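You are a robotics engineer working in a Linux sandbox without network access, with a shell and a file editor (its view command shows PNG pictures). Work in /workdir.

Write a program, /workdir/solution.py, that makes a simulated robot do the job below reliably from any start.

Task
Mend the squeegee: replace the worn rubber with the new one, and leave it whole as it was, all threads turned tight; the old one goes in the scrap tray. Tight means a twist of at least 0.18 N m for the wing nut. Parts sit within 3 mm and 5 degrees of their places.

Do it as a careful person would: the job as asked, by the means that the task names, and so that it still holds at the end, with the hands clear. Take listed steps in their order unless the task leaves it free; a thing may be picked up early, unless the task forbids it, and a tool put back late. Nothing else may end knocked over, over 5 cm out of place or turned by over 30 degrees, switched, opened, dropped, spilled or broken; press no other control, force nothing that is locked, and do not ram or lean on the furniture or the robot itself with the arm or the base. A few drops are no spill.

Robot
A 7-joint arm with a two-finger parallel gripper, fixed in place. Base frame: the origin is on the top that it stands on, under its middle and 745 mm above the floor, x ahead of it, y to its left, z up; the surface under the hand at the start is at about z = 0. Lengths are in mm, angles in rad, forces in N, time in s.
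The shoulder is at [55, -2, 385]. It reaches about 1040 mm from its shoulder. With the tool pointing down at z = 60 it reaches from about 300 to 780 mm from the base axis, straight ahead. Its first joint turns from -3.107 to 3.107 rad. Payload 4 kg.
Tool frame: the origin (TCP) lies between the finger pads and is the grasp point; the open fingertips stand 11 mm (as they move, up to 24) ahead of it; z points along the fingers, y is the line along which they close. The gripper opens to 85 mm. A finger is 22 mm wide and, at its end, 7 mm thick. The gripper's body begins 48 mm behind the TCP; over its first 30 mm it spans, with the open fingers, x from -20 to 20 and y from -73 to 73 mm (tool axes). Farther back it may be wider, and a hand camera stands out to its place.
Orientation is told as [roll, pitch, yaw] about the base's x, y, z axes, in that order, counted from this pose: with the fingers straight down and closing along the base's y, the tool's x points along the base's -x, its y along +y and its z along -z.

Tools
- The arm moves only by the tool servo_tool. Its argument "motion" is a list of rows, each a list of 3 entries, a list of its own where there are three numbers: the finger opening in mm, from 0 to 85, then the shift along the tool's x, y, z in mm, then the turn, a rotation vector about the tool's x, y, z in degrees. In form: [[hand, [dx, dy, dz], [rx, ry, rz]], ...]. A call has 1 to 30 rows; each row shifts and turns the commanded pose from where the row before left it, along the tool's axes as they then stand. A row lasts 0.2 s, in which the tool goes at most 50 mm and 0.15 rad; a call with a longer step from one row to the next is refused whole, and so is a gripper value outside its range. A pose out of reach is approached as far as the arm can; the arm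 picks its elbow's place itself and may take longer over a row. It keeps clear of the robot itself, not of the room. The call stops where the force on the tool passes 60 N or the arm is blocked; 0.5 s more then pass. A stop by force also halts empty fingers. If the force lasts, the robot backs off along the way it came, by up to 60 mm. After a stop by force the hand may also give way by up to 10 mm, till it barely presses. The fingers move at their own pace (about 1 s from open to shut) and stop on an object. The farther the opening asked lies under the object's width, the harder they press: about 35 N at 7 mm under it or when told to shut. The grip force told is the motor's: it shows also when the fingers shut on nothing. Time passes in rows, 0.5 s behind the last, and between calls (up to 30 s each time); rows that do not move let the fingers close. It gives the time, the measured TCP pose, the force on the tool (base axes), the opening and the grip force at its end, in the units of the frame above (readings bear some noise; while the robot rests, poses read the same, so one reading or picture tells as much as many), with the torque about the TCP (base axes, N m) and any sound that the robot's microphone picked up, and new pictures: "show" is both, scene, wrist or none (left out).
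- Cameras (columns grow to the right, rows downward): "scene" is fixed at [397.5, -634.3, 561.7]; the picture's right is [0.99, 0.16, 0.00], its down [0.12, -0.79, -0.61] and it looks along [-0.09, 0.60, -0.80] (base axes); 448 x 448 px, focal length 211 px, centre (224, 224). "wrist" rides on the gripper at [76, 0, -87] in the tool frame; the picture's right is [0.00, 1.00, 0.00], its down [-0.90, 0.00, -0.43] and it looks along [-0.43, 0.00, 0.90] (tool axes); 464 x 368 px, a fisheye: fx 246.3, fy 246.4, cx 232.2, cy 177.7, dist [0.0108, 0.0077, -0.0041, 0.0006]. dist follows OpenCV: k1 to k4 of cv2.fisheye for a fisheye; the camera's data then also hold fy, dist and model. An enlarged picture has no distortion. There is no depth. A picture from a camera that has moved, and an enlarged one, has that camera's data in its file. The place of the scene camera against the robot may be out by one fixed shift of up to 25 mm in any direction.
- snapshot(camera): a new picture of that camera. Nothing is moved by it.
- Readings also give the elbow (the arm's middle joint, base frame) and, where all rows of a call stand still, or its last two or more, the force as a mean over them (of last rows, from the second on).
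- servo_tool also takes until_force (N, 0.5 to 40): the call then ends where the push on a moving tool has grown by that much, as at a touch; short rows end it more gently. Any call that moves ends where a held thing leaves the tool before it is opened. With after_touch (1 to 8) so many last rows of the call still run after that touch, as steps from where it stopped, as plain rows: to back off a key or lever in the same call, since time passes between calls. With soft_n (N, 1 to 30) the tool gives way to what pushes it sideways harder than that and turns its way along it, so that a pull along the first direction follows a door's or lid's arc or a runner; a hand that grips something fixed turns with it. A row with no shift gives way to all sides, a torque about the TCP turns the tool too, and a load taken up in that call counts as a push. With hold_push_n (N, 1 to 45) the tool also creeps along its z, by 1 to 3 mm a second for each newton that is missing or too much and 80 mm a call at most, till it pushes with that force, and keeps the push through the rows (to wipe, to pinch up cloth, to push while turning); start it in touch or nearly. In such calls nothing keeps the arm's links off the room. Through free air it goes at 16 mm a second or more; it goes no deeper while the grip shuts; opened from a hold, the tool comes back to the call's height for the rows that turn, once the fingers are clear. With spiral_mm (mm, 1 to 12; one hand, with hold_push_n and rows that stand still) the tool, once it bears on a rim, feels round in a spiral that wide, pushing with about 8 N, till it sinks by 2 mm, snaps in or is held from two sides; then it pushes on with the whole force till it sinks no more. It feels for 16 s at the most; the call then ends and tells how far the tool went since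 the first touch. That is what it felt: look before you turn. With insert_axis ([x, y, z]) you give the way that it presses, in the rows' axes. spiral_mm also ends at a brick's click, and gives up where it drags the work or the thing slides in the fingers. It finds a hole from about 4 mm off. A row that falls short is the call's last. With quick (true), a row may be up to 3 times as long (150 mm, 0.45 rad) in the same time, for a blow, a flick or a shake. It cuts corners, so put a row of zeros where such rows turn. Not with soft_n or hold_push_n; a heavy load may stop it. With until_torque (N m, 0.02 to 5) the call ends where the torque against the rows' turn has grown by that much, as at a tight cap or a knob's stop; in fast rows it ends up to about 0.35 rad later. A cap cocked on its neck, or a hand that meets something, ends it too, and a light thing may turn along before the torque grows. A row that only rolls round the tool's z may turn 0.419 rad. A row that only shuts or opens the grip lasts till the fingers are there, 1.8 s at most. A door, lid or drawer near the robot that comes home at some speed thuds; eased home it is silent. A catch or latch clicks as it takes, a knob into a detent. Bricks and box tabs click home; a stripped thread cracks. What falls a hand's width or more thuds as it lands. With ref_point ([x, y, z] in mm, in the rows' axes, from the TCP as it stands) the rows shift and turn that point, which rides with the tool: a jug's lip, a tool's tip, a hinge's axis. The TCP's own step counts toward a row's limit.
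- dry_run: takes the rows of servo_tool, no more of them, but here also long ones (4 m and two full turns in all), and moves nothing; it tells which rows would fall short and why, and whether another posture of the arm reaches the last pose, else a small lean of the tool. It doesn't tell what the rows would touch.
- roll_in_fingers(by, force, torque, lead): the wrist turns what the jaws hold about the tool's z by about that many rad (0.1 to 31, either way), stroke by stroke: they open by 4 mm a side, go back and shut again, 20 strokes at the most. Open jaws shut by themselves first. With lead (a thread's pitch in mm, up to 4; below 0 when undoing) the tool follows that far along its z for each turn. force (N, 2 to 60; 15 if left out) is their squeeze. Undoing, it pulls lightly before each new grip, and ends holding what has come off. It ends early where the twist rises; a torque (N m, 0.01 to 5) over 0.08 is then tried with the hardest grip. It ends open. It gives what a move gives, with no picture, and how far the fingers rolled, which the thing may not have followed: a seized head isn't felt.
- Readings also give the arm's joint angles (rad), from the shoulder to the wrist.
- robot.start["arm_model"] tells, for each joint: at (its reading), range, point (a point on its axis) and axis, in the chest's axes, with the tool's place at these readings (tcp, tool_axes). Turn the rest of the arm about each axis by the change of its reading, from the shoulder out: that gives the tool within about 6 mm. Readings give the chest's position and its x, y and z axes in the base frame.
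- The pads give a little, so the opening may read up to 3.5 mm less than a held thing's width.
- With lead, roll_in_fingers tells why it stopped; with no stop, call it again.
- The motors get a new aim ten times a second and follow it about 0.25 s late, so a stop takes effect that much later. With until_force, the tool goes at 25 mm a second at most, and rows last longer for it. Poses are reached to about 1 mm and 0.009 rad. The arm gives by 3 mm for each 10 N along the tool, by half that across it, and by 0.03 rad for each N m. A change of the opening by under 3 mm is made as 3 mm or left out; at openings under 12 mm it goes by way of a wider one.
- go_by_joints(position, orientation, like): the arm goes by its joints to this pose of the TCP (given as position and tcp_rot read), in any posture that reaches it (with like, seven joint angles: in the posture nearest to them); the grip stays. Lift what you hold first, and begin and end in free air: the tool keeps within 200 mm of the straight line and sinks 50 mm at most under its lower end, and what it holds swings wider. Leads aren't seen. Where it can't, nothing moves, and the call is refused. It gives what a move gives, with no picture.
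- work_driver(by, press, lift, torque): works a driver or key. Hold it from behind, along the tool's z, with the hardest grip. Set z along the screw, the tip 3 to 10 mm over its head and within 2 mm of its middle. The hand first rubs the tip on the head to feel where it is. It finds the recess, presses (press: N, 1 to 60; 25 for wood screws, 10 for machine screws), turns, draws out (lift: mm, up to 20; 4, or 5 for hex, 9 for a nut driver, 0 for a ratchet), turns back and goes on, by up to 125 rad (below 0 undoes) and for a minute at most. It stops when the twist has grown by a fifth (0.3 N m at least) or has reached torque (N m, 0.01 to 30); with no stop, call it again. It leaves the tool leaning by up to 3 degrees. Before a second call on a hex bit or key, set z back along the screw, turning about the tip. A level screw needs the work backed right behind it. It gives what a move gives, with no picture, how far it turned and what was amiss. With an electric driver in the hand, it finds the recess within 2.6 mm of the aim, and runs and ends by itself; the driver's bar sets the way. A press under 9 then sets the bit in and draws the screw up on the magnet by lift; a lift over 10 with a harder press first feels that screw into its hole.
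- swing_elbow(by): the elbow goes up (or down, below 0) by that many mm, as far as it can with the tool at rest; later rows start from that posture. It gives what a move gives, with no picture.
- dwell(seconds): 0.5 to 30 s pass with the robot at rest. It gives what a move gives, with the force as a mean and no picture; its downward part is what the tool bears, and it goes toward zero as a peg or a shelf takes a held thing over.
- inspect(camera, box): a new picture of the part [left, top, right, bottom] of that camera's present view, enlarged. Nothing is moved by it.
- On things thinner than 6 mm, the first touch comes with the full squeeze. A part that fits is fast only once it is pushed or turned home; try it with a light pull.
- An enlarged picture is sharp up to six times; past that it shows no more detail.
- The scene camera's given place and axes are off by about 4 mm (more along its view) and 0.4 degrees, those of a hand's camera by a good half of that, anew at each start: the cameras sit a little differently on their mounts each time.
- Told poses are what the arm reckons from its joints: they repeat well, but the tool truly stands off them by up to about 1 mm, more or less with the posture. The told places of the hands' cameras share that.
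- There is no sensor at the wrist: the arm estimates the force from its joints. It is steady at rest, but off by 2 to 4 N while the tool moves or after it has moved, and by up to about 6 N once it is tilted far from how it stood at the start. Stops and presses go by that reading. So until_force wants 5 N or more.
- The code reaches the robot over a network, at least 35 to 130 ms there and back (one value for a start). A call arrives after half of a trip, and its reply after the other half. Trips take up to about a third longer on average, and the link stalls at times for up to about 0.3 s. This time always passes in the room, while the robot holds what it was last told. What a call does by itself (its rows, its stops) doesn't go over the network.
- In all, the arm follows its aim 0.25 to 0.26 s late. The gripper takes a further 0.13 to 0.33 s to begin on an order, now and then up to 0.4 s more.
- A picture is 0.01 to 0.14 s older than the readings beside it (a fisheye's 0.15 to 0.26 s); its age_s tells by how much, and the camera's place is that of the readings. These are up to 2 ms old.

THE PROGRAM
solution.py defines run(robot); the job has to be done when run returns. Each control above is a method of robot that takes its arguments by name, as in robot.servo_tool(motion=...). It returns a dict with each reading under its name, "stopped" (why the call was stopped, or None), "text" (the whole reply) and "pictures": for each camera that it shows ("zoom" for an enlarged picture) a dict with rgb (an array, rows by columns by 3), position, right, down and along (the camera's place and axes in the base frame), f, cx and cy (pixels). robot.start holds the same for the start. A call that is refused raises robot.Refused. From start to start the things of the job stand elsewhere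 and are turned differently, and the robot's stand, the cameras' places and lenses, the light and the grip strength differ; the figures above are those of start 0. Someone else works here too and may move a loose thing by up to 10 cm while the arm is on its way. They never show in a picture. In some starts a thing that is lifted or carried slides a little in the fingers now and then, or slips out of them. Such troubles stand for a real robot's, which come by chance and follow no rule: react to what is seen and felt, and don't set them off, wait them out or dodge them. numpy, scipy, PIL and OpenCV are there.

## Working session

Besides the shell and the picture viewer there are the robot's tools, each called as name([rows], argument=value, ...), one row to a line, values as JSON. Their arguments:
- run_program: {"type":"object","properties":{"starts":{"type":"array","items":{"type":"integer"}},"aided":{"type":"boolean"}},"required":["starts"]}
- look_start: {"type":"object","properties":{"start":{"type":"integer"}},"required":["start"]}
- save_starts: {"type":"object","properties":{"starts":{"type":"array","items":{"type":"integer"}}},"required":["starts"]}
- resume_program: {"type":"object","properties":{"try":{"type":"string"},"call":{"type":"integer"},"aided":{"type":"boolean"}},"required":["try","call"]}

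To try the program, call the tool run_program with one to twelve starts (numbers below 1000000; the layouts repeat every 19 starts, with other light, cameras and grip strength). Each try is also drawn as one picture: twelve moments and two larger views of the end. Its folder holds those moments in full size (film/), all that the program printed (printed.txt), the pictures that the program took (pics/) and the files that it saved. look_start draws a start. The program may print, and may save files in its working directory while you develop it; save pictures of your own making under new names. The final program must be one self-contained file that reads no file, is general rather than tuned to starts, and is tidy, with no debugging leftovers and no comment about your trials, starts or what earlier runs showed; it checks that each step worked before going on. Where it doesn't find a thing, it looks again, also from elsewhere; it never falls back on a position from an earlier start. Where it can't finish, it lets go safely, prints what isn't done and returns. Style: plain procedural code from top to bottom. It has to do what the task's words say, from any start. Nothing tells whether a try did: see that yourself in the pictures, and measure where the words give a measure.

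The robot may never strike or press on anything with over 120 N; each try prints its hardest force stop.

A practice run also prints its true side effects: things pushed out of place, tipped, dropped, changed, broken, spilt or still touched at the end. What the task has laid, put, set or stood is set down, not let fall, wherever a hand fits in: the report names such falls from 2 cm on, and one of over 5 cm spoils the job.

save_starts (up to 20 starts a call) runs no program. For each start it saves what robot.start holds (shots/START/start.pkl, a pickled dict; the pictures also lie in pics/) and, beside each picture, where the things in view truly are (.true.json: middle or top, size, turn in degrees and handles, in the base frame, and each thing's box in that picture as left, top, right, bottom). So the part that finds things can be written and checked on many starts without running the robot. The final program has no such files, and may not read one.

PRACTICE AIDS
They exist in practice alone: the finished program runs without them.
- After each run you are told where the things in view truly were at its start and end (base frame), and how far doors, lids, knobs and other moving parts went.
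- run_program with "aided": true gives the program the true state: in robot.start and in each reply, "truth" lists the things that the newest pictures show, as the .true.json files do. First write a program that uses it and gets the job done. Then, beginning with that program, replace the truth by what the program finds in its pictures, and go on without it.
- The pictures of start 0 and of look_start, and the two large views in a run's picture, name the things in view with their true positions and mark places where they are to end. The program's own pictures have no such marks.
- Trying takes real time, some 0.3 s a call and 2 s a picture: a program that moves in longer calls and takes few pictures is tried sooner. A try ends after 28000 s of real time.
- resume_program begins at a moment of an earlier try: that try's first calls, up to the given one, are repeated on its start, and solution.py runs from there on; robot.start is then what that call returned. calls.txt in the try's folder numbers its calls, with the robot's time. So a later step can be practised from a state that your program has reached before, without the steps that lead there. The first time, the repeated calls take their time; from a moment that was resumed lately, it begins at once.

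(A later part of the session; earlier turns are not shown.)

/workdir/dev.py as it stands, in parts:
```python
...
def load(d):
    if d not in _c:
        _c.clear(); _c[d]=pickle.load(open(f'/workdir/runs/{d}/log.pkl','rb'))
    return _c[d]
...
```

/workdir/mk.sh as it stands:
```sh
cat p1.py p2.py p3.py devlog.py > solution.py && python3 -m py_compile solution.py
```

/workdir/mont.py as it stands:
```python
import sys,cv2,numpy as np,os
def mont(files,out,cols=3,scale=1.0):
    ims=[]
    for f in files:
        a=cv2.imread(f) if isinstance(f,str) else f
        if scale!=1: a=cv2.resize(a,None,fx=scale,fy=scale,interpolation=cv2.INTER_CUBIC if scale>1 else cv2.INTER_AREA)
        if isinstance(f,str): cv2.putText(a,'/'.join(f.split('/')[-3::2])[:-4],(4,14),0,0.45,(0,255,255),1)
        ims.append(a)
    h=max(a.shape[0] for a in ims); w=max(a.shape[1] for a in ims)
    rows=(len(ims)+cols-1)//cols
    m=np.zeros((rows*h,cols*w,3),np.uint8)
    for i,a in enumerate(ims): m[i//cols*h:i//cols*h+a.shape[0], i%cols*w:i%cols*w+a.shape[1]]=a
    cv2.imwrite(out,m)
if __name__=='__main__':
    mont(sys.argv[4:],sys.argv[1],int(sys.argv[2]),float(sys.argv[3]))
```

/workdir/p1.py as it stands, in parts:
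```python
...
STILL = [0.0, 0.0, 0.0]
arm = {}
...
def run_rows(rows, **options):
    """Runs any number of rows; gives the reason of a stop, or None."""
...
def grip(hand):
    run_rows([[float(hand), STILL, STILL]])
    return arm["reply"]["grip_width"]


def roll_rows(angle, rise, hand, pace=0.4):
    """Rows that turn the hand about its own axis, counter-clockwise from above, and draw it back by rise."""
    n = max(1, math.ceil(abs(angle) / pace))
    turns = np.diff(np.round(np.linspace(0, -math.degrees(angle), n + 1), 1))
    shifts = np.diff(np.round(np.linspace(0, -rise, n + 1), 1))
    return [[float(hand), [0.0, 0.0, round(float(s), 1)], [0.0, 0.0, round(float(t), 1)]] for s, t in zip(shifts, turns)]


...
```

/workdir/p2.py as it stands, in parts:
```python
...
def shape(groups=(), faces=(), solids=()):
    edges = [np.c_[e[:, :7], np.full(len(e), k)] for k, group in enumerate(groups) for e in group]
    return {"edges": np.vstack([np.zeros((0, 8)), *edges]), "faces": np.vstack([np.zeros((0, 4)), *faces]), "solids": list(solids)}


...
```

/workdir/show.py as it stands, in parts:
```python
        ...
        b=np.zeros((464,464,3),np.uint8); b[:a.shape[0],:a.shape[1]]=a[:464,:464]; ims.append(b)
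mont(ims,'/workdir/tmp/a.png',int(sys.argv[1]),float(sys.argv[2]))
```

run_program(starts=[960,961,962,963,964,965,966,967,968,969,970,971])

```text
start 960: the program ran to its end; ended at 1348 s after 675 calls; force stops 0; side effects: none; picture: runs/038_start960/film.png
truly, at the start (base frame, mm): new rubber middle [152.0, 268.0, 16.0], turned 163.0 degrees; clamp bar middle [460.0, 215.0, 39.0], turned 0.0 degrees; wing nut middle [385.0, 215.0, 54.0], turned 0.0 degrees; wing nut middle [460.0, 215.0, 54.0], turned 0.0 degrees; wing nut middle [535.0, 215.0, 54.0], turned 0.0 degrees; worn rubber middle [460.0, 204.0, 29.0], turned 0.0 degrees; scrap top [780.0, 215.0, 4.0], turned 0.0 degrees; squeegee handle middle [460.0, 250.0, 34.0], turned 0.0 degrees
truly, at the end (base frame, mm): new rubber middle [460.0, 204.0, 28.0], turned 0.0 degrees; clamp bar middle [460.0, 215.0, 39.0], turned 0.0 degrees; wing nut middle [385.0, 215.0, 55.0], turned 123.0 degrees; wing nut middle [460.0, 215.0, 54.0], turned 133.0 degrees; wing nut middle [535.0, 215.0, 54.0], turned 127.0 degrees; worn rubber middle [780.0, 218.0, 9.0], turned 0.0 degrees; scrap top [780.0, 215.0, 4.0], turned 0.0 degrees; squeegee handle middle [460.0, 251.0, 34.0], turned 0.0 degrees; leaflet middle [562.0, 505.0, 133.0], turned 4.0 degrees; scrap tray middle [780.0, 215.0, 13.0], turned 0.0 degrees; wooden rest middle [132.0, 319.0, 8.0], turned -20.0 degrees
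Lost hold of a wing nut.
A wing nut is tight at 0.37 N m.
A wing nut is tight at 0.36 N m.
A wing nut is tight at 0.35 N m.
The squeegee is mended.

start 961: the program ran to its end; ended at 1405 s after 784 calls; force stops 0; side effects: none; picture: runs/038_start961/film.png
truly, at the start (base frame, mm): new rubber middle [386.0, 207.0, 5.0], turned 76.0 degrees; clamp bar middle [285.0, 360.0, 39.0], turned 90.0 degrees; wing nut middle [285.0, 285.0, 54.0], turned 90.0 degrees; wing nut middle [285.0, 360.0, 54.0], turned 90.0 degrees; wing nut middle [285.0, 435.0, 54.0], turned 90.0 degrees; worn rubber middle [296.0, 360.0, 29.0], turned 90.0 degrees; scrap top [285.0, 680.0, 4.0], turned 90.0 degrees; leaflet middle [-7.0, 455.0, 133.0], turned 70.0 degrees; squeegee handle middle [249.0, 360.0, 34.0], turned 90.0 degrees; scrap tray middle [285.0, 680.0, 13.0], turned 90.0 degrees
truly, at the end (base frame, mm): new rubber middle [297.0, 360.0, 28.0], turned 90.0 degrees; clamp bar middle [285.0, 360.0, 39.0], turned 90.0 degrees; wing nut middle [284.0, 285.0, 54.0], turned 155.0 degrees; wing nut middle [285.0, 360.0, 54.0], turned 167.0 degrees; wing nut middle [285.0, 435.0, 54.0], turned 162.0 degrees; worn rubber middle [283.0, 681.0, 9.0], turned 90.0 degrees; scrap top [285.0, 680.0, 4.0], turned 90.0 degrees; squeegee handle middle [249.0, 360.0, 34.0], turned 90.0 degrees; leaflet middle [-7.0, 455.0, 133.0], turned 70.0 degrees; wooden rest middle [314.0, 52.0, 8.0], turned 98.0 degrees; scrap tray middle [285.0, 680.0, 13.0], turned 90.0 degrees
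A wing nut is tight at 0.50 N m.
A wing nut is tight at 0.38 N m.
A wing nut is tight at 0.46 N m.
The squeegee is mended.

start 962: the program ran to its end; ended at 1374 s after 710 calls; force stops 0; side effects: none; picture: runs/038_start962/film.png
truly, at the start (base frame, mm): new rubber middle [197.0, -297.0, 5.0], turned -164.0 degrees; clamp bar middle [460.0, -185.0, 39.0], turned 0.0 degrees; wing nut middle [385.0, -185.0, 54.0], turned 0.0 degrees; wing nut middle [460.0, -185.0, 54.0], turned 0.0 degrees; worn rubber middle [460.0, -196.0, 29.0], turned 0.0 degrees; scrap top [780.0, -185.0, 4.0], turned 0.0 degrees; wooden rest middle [140.0, -206.0, 8.0], turned 0.0 degrees
truly, at the end (base frame, mm): new rubber middle [460.0, -196.0, 28.0], turned 0.0 degrees; clamp bar middle [460.0, -186.0, 39.0], turned 0.0 degrees; wing nut middle [385.0, -185.0, 54.0], turned 72.0 degrees; wing nut middle [460.0, -185.0, 54.0], turned -97.0 degrees; wing nut middle [535.0, -186.0, 54.0], turned 84.0 degrees; worn rubber middle [782.0, -183.0, 9.0], turned 0.0 degrees; scrap top [781.0, -185.0, 4.0], turned 0.0 degrees; squeegee handle middle [460.0, -150.0, 34.0], turned 0.0 degrees; leaflet middle [412.0, 94.0, 133.0], turned -9.0 degrees; wooden rest middle [140.0, -206.0, 8.0], turned 0.0 degrees; scrap tray middle [781.0, -185.0, 13.0], turned 0.0 degrees
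Missed the new rubber.
A wing nut is tight at 0.46 N m.
A wing nut is tight at 0.35 N m.
A wing nut is tight at 0.35 N m.
The squeegee is mended.

start 963: the program ran to its end; ended at 1327 s after 692 calls; force stops 0; side effects: none; picture: runs/038_start963/film.png
truly, at the start (base frame, mm): new rubber middle [142.0, -297.0, 21.0], turned 2.0 degrees; clamp bar middle [460.0, -235.0, 39.0], turned 0.0 degrees; wing nut middle [385.0, -235.0, 54.0], turned 0.0 degrees; wing nut middle [460.0, -235.0, 54.0], turned 0.0 degrees; wing nut middle [535.0, -235.0, 54.0], turned 0.0 degrees; worn rubber middle [460.0, -246.0, 29.0], turned 0.0 degrees; scrap top [780.0, -235.0, 4.0], turned 0.0 degrees; leaflet middle [593.0, 81.0, 133.0], turned 0.0 degrees; squeegee handle middle [460.0, -200.0, 34.0], turned 0.0 degrees
truly, at the end (base frame, mm): new rubber middle [461.0, -246.0, 28.0], turned 0.0 degrees; clamp bar middle [461.0, -235.0, 39.0], turned 0.0 degrees; wing nut middle [385.0, -234.0, 54.0], turned 71.0 degrees; wing nut middle [460.0, -235.0, 54.0], turned 78.0 degrees; wing nut middle [535.0, -235.0, 54.0], turned 80.0 degrees; worn rubber middle [781.0, -235.0, 9.0], turned 0.0 degrees; scrap top [780.0, -235.0, 4.0], turned 0.0 degrees; squeegee handle middle [460.0, -199.0, 34.0], turned 0.0 degrees; leaflet middle [593.0, 81.0, 133.0], turned 0.0 degrees; scrap tray middle [780.0, -235.0, 13.0], turned 0.0 degrees; wooden rest middle [142.0, -297.0, 8.0], turned 2.0 degrees
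A wing nut is tight at 0.34 N m.
A wing nut is tight at 0.35 N m.
A wing nut is tight at 0.36 N m.
The squeegee is mended.

start 964: the program ran to its end; ended at 1320 s after 701 calls; force stops 0; side effects: none; picture: runs/038_start964/film.png
truly, at the start (base frame, mm): new rubber middle [188.0, -353.0, 5.0], turned 2.0 degrees; clamp bar middle [410.0, -235.0, 39.0], turned 0.0 degrees; wing nut middle [335.0, -235.0, 54.0], turned 0.0 degrees; wing nut middle [410.0, -235.0, 54.0], turned 0.0 degrees; wing nut middle [485.0, -235.0, 54.0], turned 0.0 degrees; worn rubber middle [410.0, -246.0, 29.0], turned 0.0 degrees; scrap top [730.0, -235.0, 4.0], turned 0.0 degrees; wooden rest middle [90.0, -256.0, 8.0], turned 0.0 degrees; squeegee handle middle [410.0, -200.0, 34.0], turned 0.0 degrees
truly, at the end (base frame, mm): new rubber middle [410.0, -245.0, 28.0], turned 0.0 degrees; clamp bar middle [410.0, -234.0, 39.0], turned 0.0 degrees; wing nut middle [335.0, -235.0, 54.0], turned 62.0 degrees; wing nut middle [410.0, -235.0, 54.0], turned 67.0 degrees; wing nut middle [485.0, -235.0, 54.0], turned 75.0 degrees; worn rubber middle [730.0, -233.0, 9.0], turned 1.0 degrees; scrap top [730.0, -235.0, 4.0], turned 0.0 degrees; squeegee handle middle [410.0, -199.0, 34.0], turned 0.0 degrees; leaflet middle [448.0, 94.0, 133.0], turned -7.0 degrees; scrap tray middle [730.0, -235.0, 13.0], turned 0.0 degrees; wooden rest middle [90.0, -256.0, 8.0], turned 0.0 degrees
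A wing nut is tight at 0.40 N m.
A wing nut is tight at 0.39 N m.
A wing nut is tight at 0.40 N m.
The squeegee is mended.

start 965: the program ran to its end; ended at 1364 s after 716 calls; force stops 0; side effects: none; picture: runs/038_start965/film.png
truly, at the start (base frame, mm): new rubber middle [240.0, -306.0, 5.0], turned 175.0 degrees; clamp bar middle [460.0, -185.0, 39.0], turned 0.0 degrees; wing nut middle [385.0, -185.0, 54.0], turned 0.0 degrees; wing nut middle [460.0, -185.0, 54.0], turned 0.0 degrees; wing nut middle [535.0, -185.0, 54.0], turned 0.0 degrees; worn rubber middle [460.0, -196.0, 29.0], turned 0.0 degrees; scrap top [780.0, -185.0, 4.0], turned 0.0 degrees; squeegee handle middle [460.0, -150.0, 34.0], turned 0.0 degrees; leaflet middle [399.0, 63.0, 133.0], turned 0.0 degrees; scrap tray middle [780.0, -185.0, 13.0], turned 0.0 degrees
truly, at the end (base frame, mm): new rubber middle [460.0, -196.0, 28.0], turned 0.0 degrees; clamp bar middle [460.0, -185.0, 39.0], turned 0.0 degrees; wing nut middle [384.0, -185.0, 54.0], turned 78.0 degrees; wing nut middle [459.0, -185.0, 54.0], turned -110.0 degrees; wing nut middle [534.0, -186.0, 54.0], turned 84.0 degrees; worn rubber middle [780.0, -182.0, 9.0], turned 0.0 degrees; scrap top [780.0, -185.0, 4.0], turned 0.0 degrees; squeegee handle middle [459.0, -150.0, 34.0], turned 0.0 degrees; leaflet middle [399.0, 63.0, 133.0], turned 0.0 degrees; wooden rest middle [140.0, -206.0, 8.0], turned 0.0 degrees; scrap tray middle [780.0, -185.0, 13.0], turned 0.0 degrees
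Lost hold of the worn rubber.
A wing nut is tight at 0.46 N m.
A wing nut is tight at 0.41 N m.
A wing nut is tight at 0.36 N m.
The squeegee is mended.

start 966: the program ran to its end; ended at 1478 s after 768 calls; force stops 0; side effects: none; picture: runs/038_start966/film.png
truly, at the start (base frame, mm): new rubber middle [807.0, 276.0, 21.0], turned -173.0 degrees; clamp bar middle [490.0, 235.0, 39.0], turned 180.0 degrees; wing nut middle [565.0, 235.0, 54.0], turned 180.0 degrees; wing nut middle [490.0, 235.0, 54.0], turned 180.0 degrees; wing nut middle [415.0, 235.0, 54.0], turned 180.0 degrees; worn rubber middle [490.0, 246.0, 29.0], turned 180.0 degrees; scrap top [170.0, 235.0, 4.0], turned 180.0 degrees; leaflet middle [476.0, -38.0, 133.0], turned 165.0 degrees; squeegee handle middle [490.0, 199.0, 34.0], turned 180.0 degrees
truly, at the end (base frame, mm): new rubber middle [490.0, 246.0, 28.0], turned 180.0 degrees; clamp bar middle [490.0, 235.0, 39.0], turned 180.0 degrees; wing nut middle [565.0, 235.0, 54.0], turned -58.0 degrees; wing nut middle [490.0, 235.0, 54.0], turned -51.0 degrees; wing nut middle [415.0, 235.0, 54.0], turned -48.0 degrees; worn rubber middle [167.0, 234.0, 9.0], turned -179.0 degrees; scrap top [170.0, 235.0, 4.0], turned 180.0 degrees; squeegee handle middle [490.0, 199.0, 34.0], turned 180.0 degrees; leaflet middle [476.0, -38.0, 133.0], turned 165.0 degrees; scrap tray middle [170.0, 235.0, 13.0], turned 180.0 degrees; wooden rest middle [807.0, 276.0, 8.0], turned -173.0 degrees
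Lost hold of the new rubber.
Missed the clamp bar.
A wing nut is tight at 0.47 N m.
A wing nut is tight at 0.34 N m.
A wing nut is tight at 0.42 N m.
The squeegee is mended.

start 967: the program ran to its end; ended at 1394 s after 693 calls; force stops 0; side effects: none; picture: runs/038_start967/film.png
truly, at the start (base frame, mm): new rubber middle [146.0, -267.0, 5.0], turned -20.0 degrees; clamp bar middle [460.0, -185.0, 39.0], turned 0.0 degrees; wing nut middle [385.0, -185.0, 54.0], turned 0.0 degrees; wing nut middle [460.0, -185.0, 54.0], turned 0.0 degrees; wing nut middle [535.0, -185.0, 54.0], turned 0.0 degrees; worn rubber middle [460.0, -196.0, 29.0], turned 0.0 degrees; scrap top [780.0, -185.0, 4.0], turned 0.0 degrees; leaflet middle [426.0, 92.0, 133.0], turned -15.0 degrees; squeegee handle middle [460.0, -150.0, 34.0], turned 0.0 degrees
truly, at the end (base frame, mm): new rubber middle [460.0, -196.0, 28.0], turned 0.0 degrees; clamp bar middle [459.0, -185.0, 39.0], turned 0.0 degrees; wing nut middle [385.0, -184.0, 54.0], turned 80.0 degrees; wing nut middle [460.0, -185.0, 54.0], turned 72.0 degrees; wing nut middle [535.0, -185.0, 54.0], turned 76.0 degrees; worn rubber middle [780.0, -183.0, 9.0], turned 0.0 degrees; scrap top [780.0, -185.0, 4.0], turned 0.0 degrees; squeegee handle middle [460.0, -149.0, 34.0], turned 0.0 degrees; leaflet middle [426.0, 92.0, 133.0], turned -15.0 degrees; wooden rest middle [157.0, -192.0, 8.0], turned -9.0 degrees; scrap tray middle [780.0, -185.0, 13.0], turned 0.0 degrees
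A wing nut is tight at 0.37 N m.
A wing nut is tight at 0.53 N m.
A wing nut is tight at 0.47 N m.
The squeegee is mended.

start 968: the program ran to its end; ended at 1354 s after 708 calls; force stops 0; side effects: none; picture: runs/038_start968/film.png
truly, at the start (base frame, mm): new rubber middle [223.0, -245.0, 7.0], turned -133.0 degrees; clamp bar middle [456.0, 124.0, 39.0], turned 45.0 degrees; wing nut middle [403.0, 71.0, 54.0], turned 45.0 degrees; wing nut middle [456.0, 124.0, 54.0], turned 45.0 degrees; wing nut middle [509.0, 177.0, 54.0], turned 45.0 degrees; worn rubber middle [464.0, 116.0, 29.0], turned 45.0 degrees; scrap top [682.0, 350.0, 4.0], turned 45.0 degrees; leaflet middle [325.0, 374.0, 133.0], turned 44.0 degrees; squeegee handle middle [431.0, 149.0, 34.0], turned 45.0 degrees; scrap tray middle [682.0, 350.0, 13.0], turned 45.0 degrees
truly, at the end (base frame, mm): new rubber middle [463.0, 116.0, 28.0], turned 45.0 degrees; clamp bar middle [456.0, 124.0, 39.0], turned 45.0 degrees; wing nut middle [402.0, 71.0, 54.0], turned 116.0 degrees; wing nut middle [456.0, 123.0, 54.0], turned 124.0 degrees; wing nut middle [509.0, 176.0, 54.0], turned 121.0 degrees; worn rubber middle [681.0, 352.0, 9.0], turned 45.0 degrees; scrap top [683.0, 350.0, 4.0], turned 45.0 degrees; squeegee handle middle [431.0, 149.0, 34.0], turned 45.0 degrees; leaflet middle [325.0, 374.0, 133.0], turned 44.0 degrees; scrap tray middle [683.0, 350.0, 13.0], turned 45.0 degrees; wooden rest middle [251.0, -151.0, 8.0], turned 35.0 degrees
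Missed the new rubber.
A wing nut is tight at 0.43 N m.
A wing nut is tight at 0.34 N m.
A wing nut is tight at 0.39 N m.
The squeegee is mended.

start 969: the program ran to its end; ended at 1382 s after 757 calls; force stops 0; side effects: none; picture: runs/038_start969/film.png
truly, at the start (base frame, mm): new rubber middle [48.0, -285.0, 14.0], turned -118.0 degrees; clamp bar middle [360.0, -235.0, 39.0], turned 0.0 degrees; wing nut middle [285.0, -235.0, 54.0], turned 0.0 degrees; wing nut middle [360.0, -235.0, 54.0], turned 0.0 degrees; wing nut middle [435.0, -235.0, 54.0], turned 0.0 degrees; worn rubber middle [360.0, -246.0, 29.0], turned 0.0 degrees; scrap top [680.0, -235.0, 4.0], turned 0.0 degrees; squeegee handle middle [360.0, -200.0, 34.0], turned 0.0 degrees; scrap tray middle [680.0, -235.0, 13.0], turned 0.0 degrees
truly, at the end (base frame, mm): new rubber middle [361.0, -245.0, 28.0], turned 0.0 degrees; clamp bar middle [361.0, -235.0, 39.0], turned 0.0 degrees; wing nut middle [285.0, -235.0, 54.0], turned 58.0 degrees; wing nut middle [360.0, -235.0, 54.0], turned 67.0 degrees; wing nut middle [435.0, -235.0, 54.0], turned 67.0 degrees; worn rubber middle [683.0, -231.0, 9.0], turned 0.0 degrees; scrap top [681.0, -235.0, 4.0], turned 0.0 degrees; squeegee handle middle [360.0, -199.0, 34.0], turned 0.0 degrees; leaflet middle [380.0, 82.0, 133.0], turned 8.0 degrees; scrap tray middle [681.0, -235.0, 13.0], turned 0.0 degrees; wooden rest middle [0.0, -192.0, 8.0], turned 7.0 degrees
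A wing nut is tight at 0.36 N m.
A wing nut is tight at 0.40 N m.
Missed a wing nut.
A wing nut is tight at 0.46 N m.
The squeegee is mended.

start 970: the program ran to its end; ended at 1378 s after 705 calls; force stops 0; side effects: none; picture: runs/038_start970/film.png
truly, at the start (base frame, mm): new rubber middle [179.0, 306.0, 21.0], turned 1.0 degrees; clamp bar middle [460.0, 215.0, 39.0], turned 0.0 degrees; wing nut middle [385.0, 215.0, 54.0], turned 0.0 degrees; wing nut middle [460.0, 215.0, 54.0], turned 0.0 degrees; wing nut middle [535.0, 215.0, 54.0], turned 0.0 degrees; worn rubber middle [460.0, 204.0, 29.0], turned 0.0 degrees; scrap top [780.0, 215.0, 4.0], turned 0.0 degrees; squeegee handle middle [460.0, 250.0, 34.0], turned 0.0 degrees; leaflet middle [543.0, 459.0, 133.0], turned -2.0 degrees; scrap tray middle [780.0, 215.0, 13.0], turned 0.0 degrees
truly, at the end (base frame, mm): new rubber middle [459.0, 204.0, 28.0], turned -1.0 degrees; clamp bar middle [459.0, 216.0, 39.0], turned 0.0 degrees; wing nut middle [384.0, 215.0, 54.0], turned 139.0 degrees; wing nut middle [459.0, 215.0, 54.0], turned 135.0 degrees; wing nut middle [534.0, 214.0, 54.0], turned 127.0 degrees; worn rubber middle [782.0, 218.0, 9.0], turned 0.0 degrees; scrap top [781.0, 215.0, 4.0], turned 0.0 degrees; squeegee handle middle [459.0, 250.0, 34.0], turned 0.0 degrees; leaflet middle [543.0, 459.0, 133.0], turned -2.0 degrees; wooden rest middle [179.0, 306.0, 8.0], turned 1.0 degrees; scrap tray middle [781.0, 215.0, 13.0], turned 0.0 degrees
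Missed the clamp bar.
A wing nut is tight at 0.40 N m.
A wing nut is tight at 0.41 N m.
A wing nut is tight at 0.36 N m.
The squeegee is mended.

start 971: the program ran to its end; ended at 1371 s after 716 calls; force stops 0; side effects: none; picture: runs/038_start971/film.png
truly, at the start (base frame, mm): new rubber middle [200.0, 301.0, 14.0], turned 91.0 degrees; clamp bar middle [360.0, 215.0, 39.0], turned 0.0 degrees; wing nut middle [285.0, 215.0, 54.0], turned 0.0 degrees; wing nut middle [360.0, 215.0, 54.0], turned 0.0 degrees; wing nut middle [435.0, 215.0, 54.0], turned 0.0 degrees; worn rubber middle [360.0, 204.0, 29.0], turned 0.0 degrees; scrap top [680.0, 215.0, 4.0], turned 0.0 degrees; scrap tray middle [680.0, 215.0, 13.0], turned 0.0 degrees
truly, at the end (base frame, mm): new rubber middle [361.0, 204.0, 28.0], turned 0.0 degrees; clamp bar middle [361.0, 215.0, 39.0], turned 0.0 degrees; wing nut middle [286.0, 215.0, 54.0], turned 148.0 degrees; wing nut middle [361.0, 214.0, 54.0], turned 135.0 degrees; wing nut middle [436.0, 214.0, 54.0], turned 133.0 degrees; worn rubber middle [681.0, 217.0, 9.0], turned 0.0 degrees; scrap top [681.0, 215.0, 4.0], turned 0.0 degrees; squeegee handle middle [361.0, 250.0, 34.0], turned 0.0 degrees; leaflet middle [481.0, 485.0, 133.0], turned 6.0 degrees; wooden rest middle [40.0, 194.0, 8.0], turned 0.0 degrees; scrap tray middle [681.0, 215.0, 13.0], turned 0.0 degrees
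A wing nut is tight at 0.36 N m.
A wing nut is tight at 0.40 N m.
A wing nut is tight at 0.34 N m.
The squeegee is mended.
```

```bash
cd /workdir; ls runs/038_start960 runs/038_start960/film | head -40; ls runs/038_start960/pics | wc -l; ls runs/038_start960/pics | tail -12; cat runs/038_start960/printed.txt; tail -3 runs/038_start960/calls.txt
```

```text
runs/038_start960:
calls.txt
film
film.png
pics
printed.txt
solution.py

runs/038_start960/film:
00_0s.png
01_48s.png
02_85s.png
03_144s.png
04_204s.png
05_325s.png
06_449s.png
07_666s.png
08_782s.png
09_965s.png
10_1129s.png
11_1348s.png
192
656_zoom.json
656_zoom.png
666_zoom.json
666_zoom.png
724_zoom.json
724_zoom.png
727_zoom.json
727_zoom.png
730_zoom.json
730_zoom.png
733_zoom.json
733_zoom.png
Lost hold of a wing nut.
A wing nut is tight at 0.37 N m.
A wing nut is tight at 0.36 N m.
A wing nut is tight at 0.35 N m.
The squeegee is mended.
673 1346.1 s dwell
674 1346.2 s inspect
675 1348.0 s servo_tool
```

View /workdir/runs/038_start960/film.png

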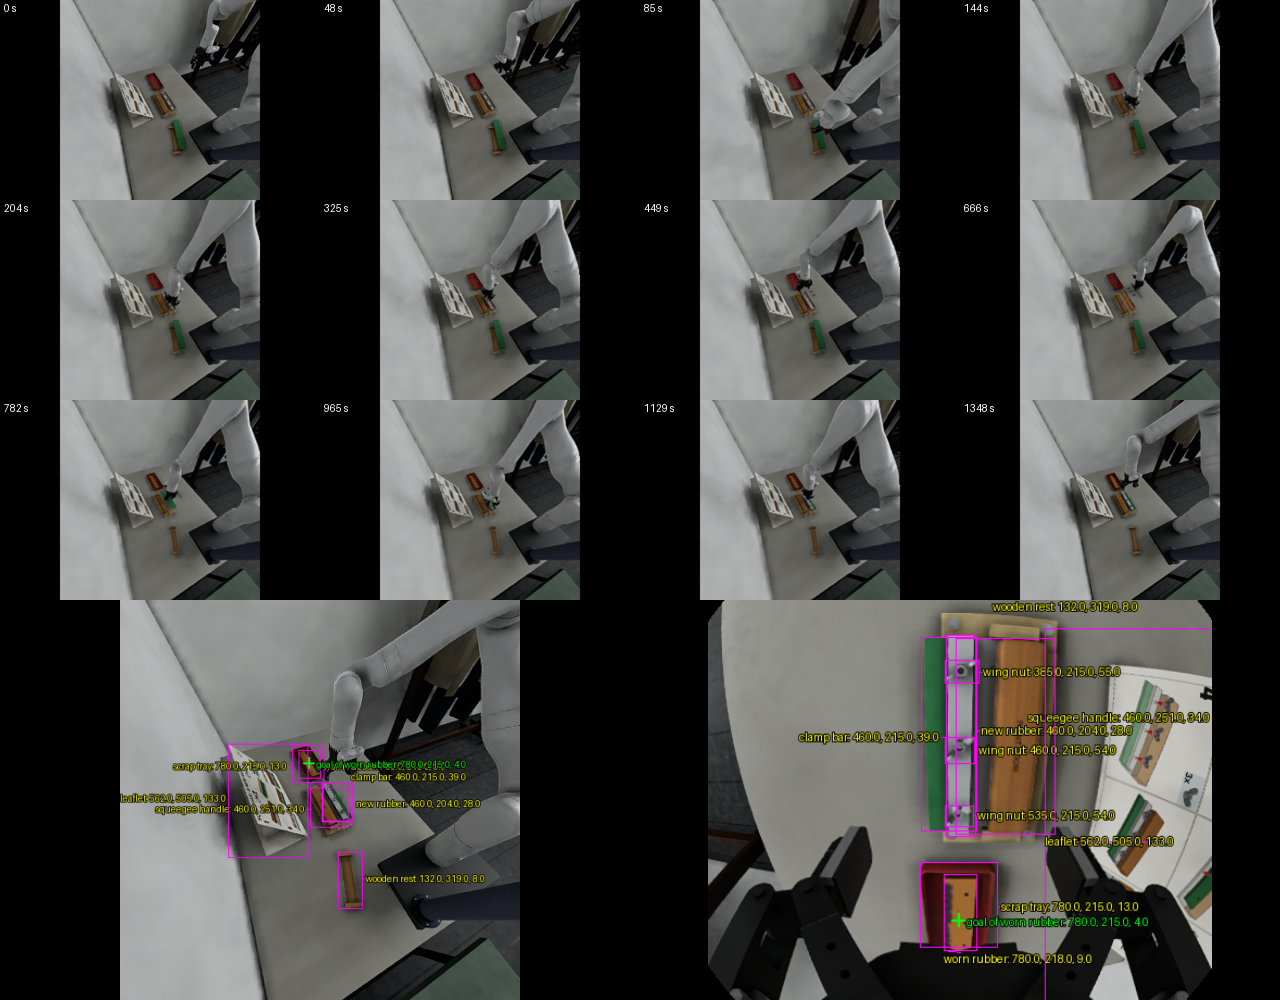

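```bash
cd /workdir && python3 - <<'EOF'
import pickle,glob,numpy as np,re
for s in (960,970,964):
    c=[l.split() for l in open(f'runs/038_start{s}/calls.txt')]
    seq=''.join({'servo_tool':'s','dwell':'d','inspect':'i','snapshot':'p','dry_run':'r'}.get(x[-1],'?') for x in c)
    print(s,[(m.start()+1,len(m[0]),round(float(c[m.end()-1][1])-float(c[m.start()-1][1]))) for m in re.finditer('s{25,}',seq)])
zs=[]
for d in sorted(glob.glob('runs/01[34]_*/log.pkl')+glob.glob('runs/02[01]_*/log.pkl'))[:30]:
    L=pickle.load(open(d,'rb')); T=[r['truth'] for _,_,r in L if r.get('truth')]
    if not T: continue
    f=lambda t:[x['centre'][2] for x in t if x['name']=='wing nut']
    print(d[5:17],f(T[0]),f(T[-1]))
EOF
ls runs/038_start960/pics | grep png | tail -22 | tr '\n' ' '
```

```text
960 [(72, 57, 144), (150, 57, 153), (228, 57, 158), (467, 36, 98), (523, 67, 150), (610, 54, 142)]
970 [(65, 57, 143), (143, 57, 148), (221, 57, 155), (478, 63, 142), (561, 58, 139), (639, 55, 142)]
964 [(70, 56, 136), (147, 57, 143), (225, 57, 147), (445, 82, 158), (547, 64, 142), (631, 59, 142)]
013_start114 [54.0, 54.0, 54.0] [5.0, 6.0, 54.0]
013_start115 [54.0, 54.0, 54.0] [9.0, 6.0, 54.0]
013_start116 [54.0, 54.0, 54.0] [6.0, 9.0, 54.0]
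013_start117 [54.0, 54.0, 54.0] [6.0, 6.0, 54.0]
013_start122 [54.0, 54.0, 54.0] [6.0, 6.0, 54.0]
013_start123 [54.0, 54.0, 54.0] [33.0, 6.0, 9.0]
013_start132 [54.0, 54.0, 54.0] [9.0, 6.0, 54.0]
013_start209 [54.0, 54.0, 54.0] [9.0, 9.0, 9.0]
013_start210 [54.0, 54.0, 54.0] [9.0, 9.0, 9.0]
013_start211 [54.0, 54.0] [9.0, 9.0, 9.0]
013_start217 [54.0, 54.0, 54.0] [9.0, 9.0, 9.0]
013_start220 [54.0, 54.0, 54.0] [9.0, 9.0, 9.0]
014_start114 [54.0, 54.0, 54.0] [9.0, 12.0, 54.0]
014_start115 [54.0, 54.0, 54.0] [13.0, 9.0, 54.0]
014_start116 [54.0, 54.0, 54.0] [11.0, 54.0, 54.0]
014_start117 [54.0, 54.0, 54.0] [9.0, 73.0, 54.0]
014_start122 [54.0, 54.0, 54.0] [11.0, 54.0, 54.0]
014_start123 [54.0, 54.0, 54.0] [5.0, 6.0, 54.0]
014_start132 [54.0, 54.0, 54.0] [6.0, 9.0, 54.0]
014_start209 [54.0, 54.0, 54.0] [9.0, 9.0, 9.0]
014_start210 [54.0, 54.0, 54.0] [9.0, 9.0, 40.0]
014_start211 [54.0, 54.0] [10.0, 9.0, 9.0]
014_start217 [54.0, 54.0, 54.0] [9.0, 9.0]
014_start220 [54.0, 54.0, 54.0] [9.0, 9.0, 9.0]
020_start570 [54.0, 54.0, 54.0] [9.0, 54.0, 54.0]
020_start572 [54.0] [9.0, 54.0, 54.0]
020_start578 [54.0] [9.0, 54.0, 54.0]
020_start581 [54.0, 54.0, 54.0] [9.0, 54.0, 54.0]
020_start584 [54.0, 54.0, 54.0] [9.0, 54.0, 54.0]
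020_start588 [54.0, 54.0, 54.0] [9.0, 54.0, 54.0]
476_zoom.png 484_zoom.png 487_zoom.png 490_zoom.png 493_zoom.png 505_zoom.png 508_zoom.png 517_zoom.png 557_zoom.png 560_zoom.png 563_zoom.png 566_zoom.png 575_zoom.png 647_zoom.png 650_zoom.png 653_zoom.png 656_zoom.png 666_zoom.png 724_zoom.png 727_zoom.png 730_zoom.png 733_zoom.png 
```

```bash
cd /workdir && python3 - <<'EOF'
c=[l.split() for l in open('runs/038_start960/calls.txt')]
def show(a,b):
    print(' '.join('%s:%s%.1f'%(c[k][0],c[k][-1][0],float(c[k][1])-float(c[k-1][1])) for k in range(a-1,b)))
show(440,512); print(); show(512,596)
EOF
python3 - <<'EOF'
import sys; sys.path.insert(0,'/workdir')
import cv2,numpy as np
from mont import mont
ims=[]
for n in (517,557,560,575,647,650,666,724,727):
    a=cv2.imread(f'/workdir/runs/038_start960/pics/{n}_zoom.png'); b=np.zeros((464,464,3),np.uint8); b[:a.shape[0],:a.shape[1]]=a[:464,:464]
    cv2.putText(b,str(n),(4,14),0,0.5,(0,255,255),1); ims.append(b)
mont(ims,'/workdir/tmp/a.png',3,1.0)
EOF
```

```text
440:i0.0 441:s1.1 442:d1.1 443:i0.1 444:d1.1 445:s1.5 446:s1.6 447:s2.2 448:s1.4 449:s1.5 450:s1.2 451:s1.2 452:s1.6 453:d1.1 454:i0.1 455:s1.1 456:d1.0 457:i0.1 458:d1.3 459:s1.5 460:s1.6 461:s2.2 462:s1.4 463:s2.2 464:s2.2 465:d1.1 466:i0.1 467:s0.9 468:s0.8 469:s0.8 470:s2.2 471:s2.7 472:s3.9 473:s2.3 474:s2.7 475:s3.7 476:s2.2 477:s2.7 478:s3.7 479:s2.2 480:s3.6 481:s3.5 482:s2.4 483:s3.7 484:s3.4 485:s2.2 486:s2.7 487:s3.4 488:s2.2 489:s2.7 490:s3.7 491:s2.1 492:s4.3 493:s3.5 494:s2.3 495:s4.1 496:s3.5 497:s2.0 498:s6.5 499:s1.2 500:s1.6 501:s1.2 502:s1.7 503:d1.1 504:i0.1 505:s1.2 506:d1.1 507:i0.1 508:s5.8 509:d1.1 510:i0.1 511:s1.0 512:d1.1

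512:d1.1 513:i0.1 514:d1.1 515:s1.0 516:s1.6 517:s2.0 518:s1.4 519:s2.2 520:s2.2 521:d1.1 522:i0.1 523:s0.9 524:s0.8 525:s0.8 526:s2.5 527:s2.8 528:s3.9 529:s2.3 530:s2.8 531:s3.6 532:s2.0 533:s4.8 534:s3.6 535:s2.1 536:s3.6 537:s3.6 538:s2.1 539:s3.0 540:s3.6 541:s2.2 542:s2.8 543:s3.7 544:s2.2 545:s2.8 546:s3.6 547:s2.2 548:s2.9 549:s3.8 550:s2.1 551:s2.8 552:s3.9 553:s2.0 554:s6.8 555:s0.8 556:s0.8 557:s0.8 558:s0.8 559:s1.2 560:s1.4 561:s3.8 562:s2.2 563:s9.1 564:s0.8 565:s0.8 566:s0.8 567:s0.8 568:s1.2 569:s1.4 570:s3.7 571:s2.3 572:s5.7 573:s0.8 574:s0.8 575:s0.8 576:s0.8 577:s1.2 578:s1.6 579:s0.8 580:s1.2 581:s1.4 582:s0.8 583:s1.2 584:s1.4 585:s0.7 586:s1.2 587:s1.5 588:s1.1 589:s1.8 590:d1.1 591:i0.1 592:s1.0 593:d1.1 594:i0.1 595:s5.9 596:d1.1
```

View /workdir/tmp/a.png

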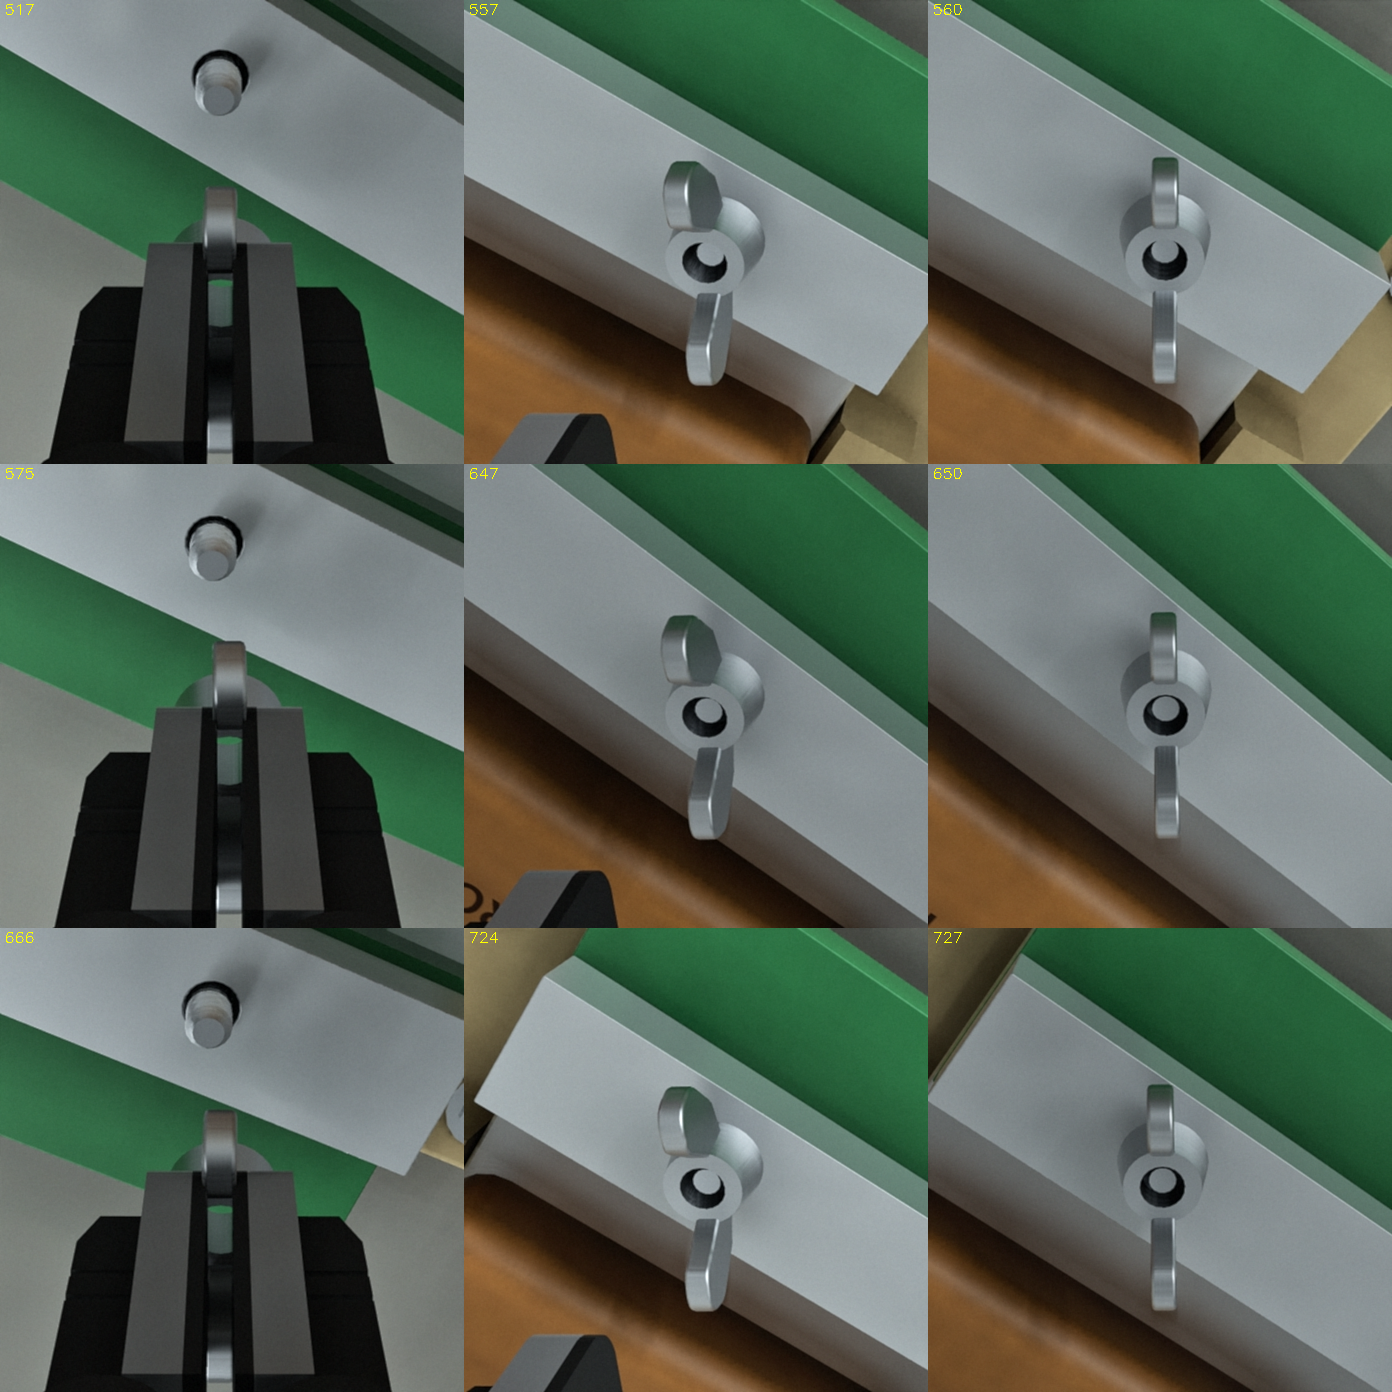

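```bash
cd /workdir && cat > trial.py <<'EOF'
def run(robot):
    arm.update(robot=robot, reply=robot.start, hand=0.0, load=None)
    def say(tag):
        r = arm['reply']; print(tag, r['position'], 'yaw %.3f' % r['tcp_rot'][2], 'F', r['contact_force'], 'T', r['wrist_torque'], 'w', r['grip_width'], 'j7', r['joint angles'][6], (r['stopped'] or '')[:60], [(x['centre'][2], x['yaw']) for x in r.get('truth', []) if x['name'] == 'wing nut' and x['centre'][2] > 40])
    print(robot.start['text'][:700]); say('after stroke')
    grip(16); say('opened'); grip(0); say('shut')
    for k in range(5):
        run_rows(roll_rows(-0.04, 0, 0)); say('step')
    grip(16); say('opened'); grip(0); say('shut')
    for k in range(4):
        run_rows([[42.0, STILL, STILL], *roll_rows(math.pi, 0, 42)]); say('back'); grip(0); say('shut')
        stop = run_rows(roll_rows(-math.pi, -0.5, 0, 0.11), until_torque=0.3); say('stroke')
        grip(16); say('opened')
        arm['reply'] = robot.servo_tool(motion=[[16.0, STILL, STILL]], show='wrist'); say('seen')
        if stop: break
EOF
sh mk.sh
```

```text
(no output)
```

resume_program(try="038_start960", call=498, aided=true)

```text
start 960: the program ran to its end; ended at 1021 s after 19 calls; force stops 0; side effects: none; picture: runs/039_start960/film.png
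truly, at the start (base frame, mm): new rubber middle [152.0, 268.0, 16.0], turned 163.0 degrees; clamp bar middle [460.0, 215.0, 39.0], turned 0.0 degrees; wing nut middle [385.0, 215.0, 54.0], turned 0.0 degrees; wing nut middle [460.0, 215.0, 54.0], turned 0.0 degrees; wing nut middle [535.0, 215.0, 54.0], turned 0.0 degrees; worn rubber middle [460.0, 204.0, 29.0], turned 0.0 degrees; scrap top [780.0, 215.0, 4.0], turned 0.0 degrees; squeegee handle middle [460.0, 250.0, 34.0], turned 0.0 degrees
truly, at the end (base frame, mm): new rubber middle [460.0, 204.0, 28.0], turned 0.0 degrees; clamp bar middle [460.0, 215.0, 39.0], turned 0.0 degrees; wing nut middle [385.0, 214.0, 54.0], turned 151.0 degrees; wing nut middle [560.0, 110.0, 9.0], turned 90.0 degrees; worn rubber middle [780.0, 218.0, 9.0], turned 0.0 degrees; scrap top [780.0, 215.0, 4.0], turned 0.0 degrees; squeegee handle middle [460.0, 250.0, 34.0], turned 0.0 degrees; wooden rest middle [132.0, 319.0, 8.0], turned -20.0 degrees; leaflet middle [562.0, 505.0, 133.0], turned 4.0 degrees; scrap tray middle [780.0, 215.0, 13.0], turned 0.0 degrees
356, -1.176]
elbow: [283.9, 188.1, 688.0]
joints allow a turn about the tool's z of: [2.618, -5.76]
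chest position: [-0.0, -0.0, 384.9]
chest axes: [[1.0, 0.0, 0.0], [0.0, 1.0, 0.0], [0.0, 0.0, 1.0]]
after stroke [385.8, 214.8, 82.2] yaw 2.156 F [-1.7, 3.4, -0.2] T [0.17, 0.05, 0.41] w 3.6 j7 -1.176  [(55.0, 124.0)]
opened [386.1, 213.5, 82.1] yaw 2.154 F [-0.5, 0.6, -1.2] T [-0.08, -0.08, 0.05] w 16.0 j7 -1.175  [(55.0, 123.0)]
shut [386.3, 213.7, 82.0] yaw 2.154 F [0.8, 0.6, -1.2] T [-0.07, -0.02, -0.05] w 3.6 j7 -1.175  [(55.0, 123.0)]
step [386.3, 213.8, 82.0] yaw 2.119 F [0.3, -0.2, -1.1] T [0.29, 0.15, 0.14] w 3.6 j7 -1.201  [(55.0, 121.0)]
step [386.2, 213.8, 82.0] yaw 2.073 F [1.3, 0.4, -0.8] T [-0.1, 0.07, -0.01] w 3.6 j7 -1.229  [(55.0, 119.0)]
step [386.2, 213.7, 82.0] yaw 2.037 F [0.6, 0.0, -0.1] T [-0.1, 0.02, 0.08] w 3.6 j7 -1.251  [(55.0, 117.0)]
step [386.2, 213.7, 82.0] yaw 1.999 F [0.3, 1.3, -1.1] T [-0.14, 0.08, -0.12] w 3.6 j7 -1.274  [(55.0, 114.0)]
step [386.1, 213.7, 82.0] yaw 1.960 F [-1.7, 2.0, -0.5] T [-0.11, -0.31, 0.1] w 3.6 j7 -1.297  [(55.0, 112.0)]
opened [386.1, 213.7, 81.9] yaw 1.951 F [-1.5, 1.8, -0.6] T [-0.17, -0.38, 0.04] w 16.0 j7 -1.304  [(55.0, 112.0)]
shut [386.2, 213.7, 81.9] yaw 1.951 F [-1.4, 2.0, -0.5] T [-0.19, -0.35, 0.05] w 3.6 j7 -1.304  [(55.0, 112.0)]
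back [386.5, 214.0, 81.8] yaw -1.183 F [0.0, 0.4, -0.8] T [-0.08, 0.01, 0.04] w 42.0 j7 0.628  [(55.0, 112.0)]
shut [386.2, 214.0, 81.7] yaw -1.183 F [-0.1, 0.2, -0.8] T [-0.14, 0.1, 0.05] w 3.6 j7 0.628  [(55.0, 112.0)]
stroke [385.8, 215.2, 81.6] yaw 1.958 F [-1.3, 2.7, -0.5] T [0.2, 0.35, 0.23] w 3.6 j7 -1.306  [(55.0, -68.0)]
opened [386.2, 213.7, 81.5] yaw 1.958 F [-0.7, 0.1, -0.9] T [-0.07, -0.2, 0.09] w 16.0 j7 -1.309  [(55.0, -68.0)]
seen [386.1, 213.7, 81.4] yaw 1.958 F [-0.6, 0.0, -1.0] T [-0.04, -0.19, 0.08] w 16.0 j7 -1.309  [(55.0, -68.0)]
back [386.0, 214.0, 81.9] yaw -1.183 F [0.6, 3.0, -0.4] T [-0.37, 0.1, 0.02] w 42.0 j7 0.621  [(55.0, -68.0)]
shut [386.1, 214.1, 81.9] yaw -1.185 F [0.9, 3.2, -0.3] T [-0.45, 0.15, 0.03] w 3.6 j7 0.621  [(55.0, -68.0)]
stroke [385.7, 214.6, 81.6] yaw 2.641 F [-0.3, 1.8, -0.7] T [-0.11, 0.1, -0.14] w 3.6 j7 -0.897 stopped in row 24: the torque grew by the amount asked; the  [(54.0, 151.0)]
opened [385.8, 214.6, 81.6] yaw 2.642 F [0.5, 0.4, -1.1] T [-0.04, -0.01, 0.01] w 16.0 j7 -0.895  [(54.0, 151.0)]
seen [385.8, 214.6, 81.6] yaw 2.642 F [0.4, 0.4, -1.1] T [-0.05, -0.02, 0.0] w 16.0 j7 -0.895  [(54.0, 151.0)]
```

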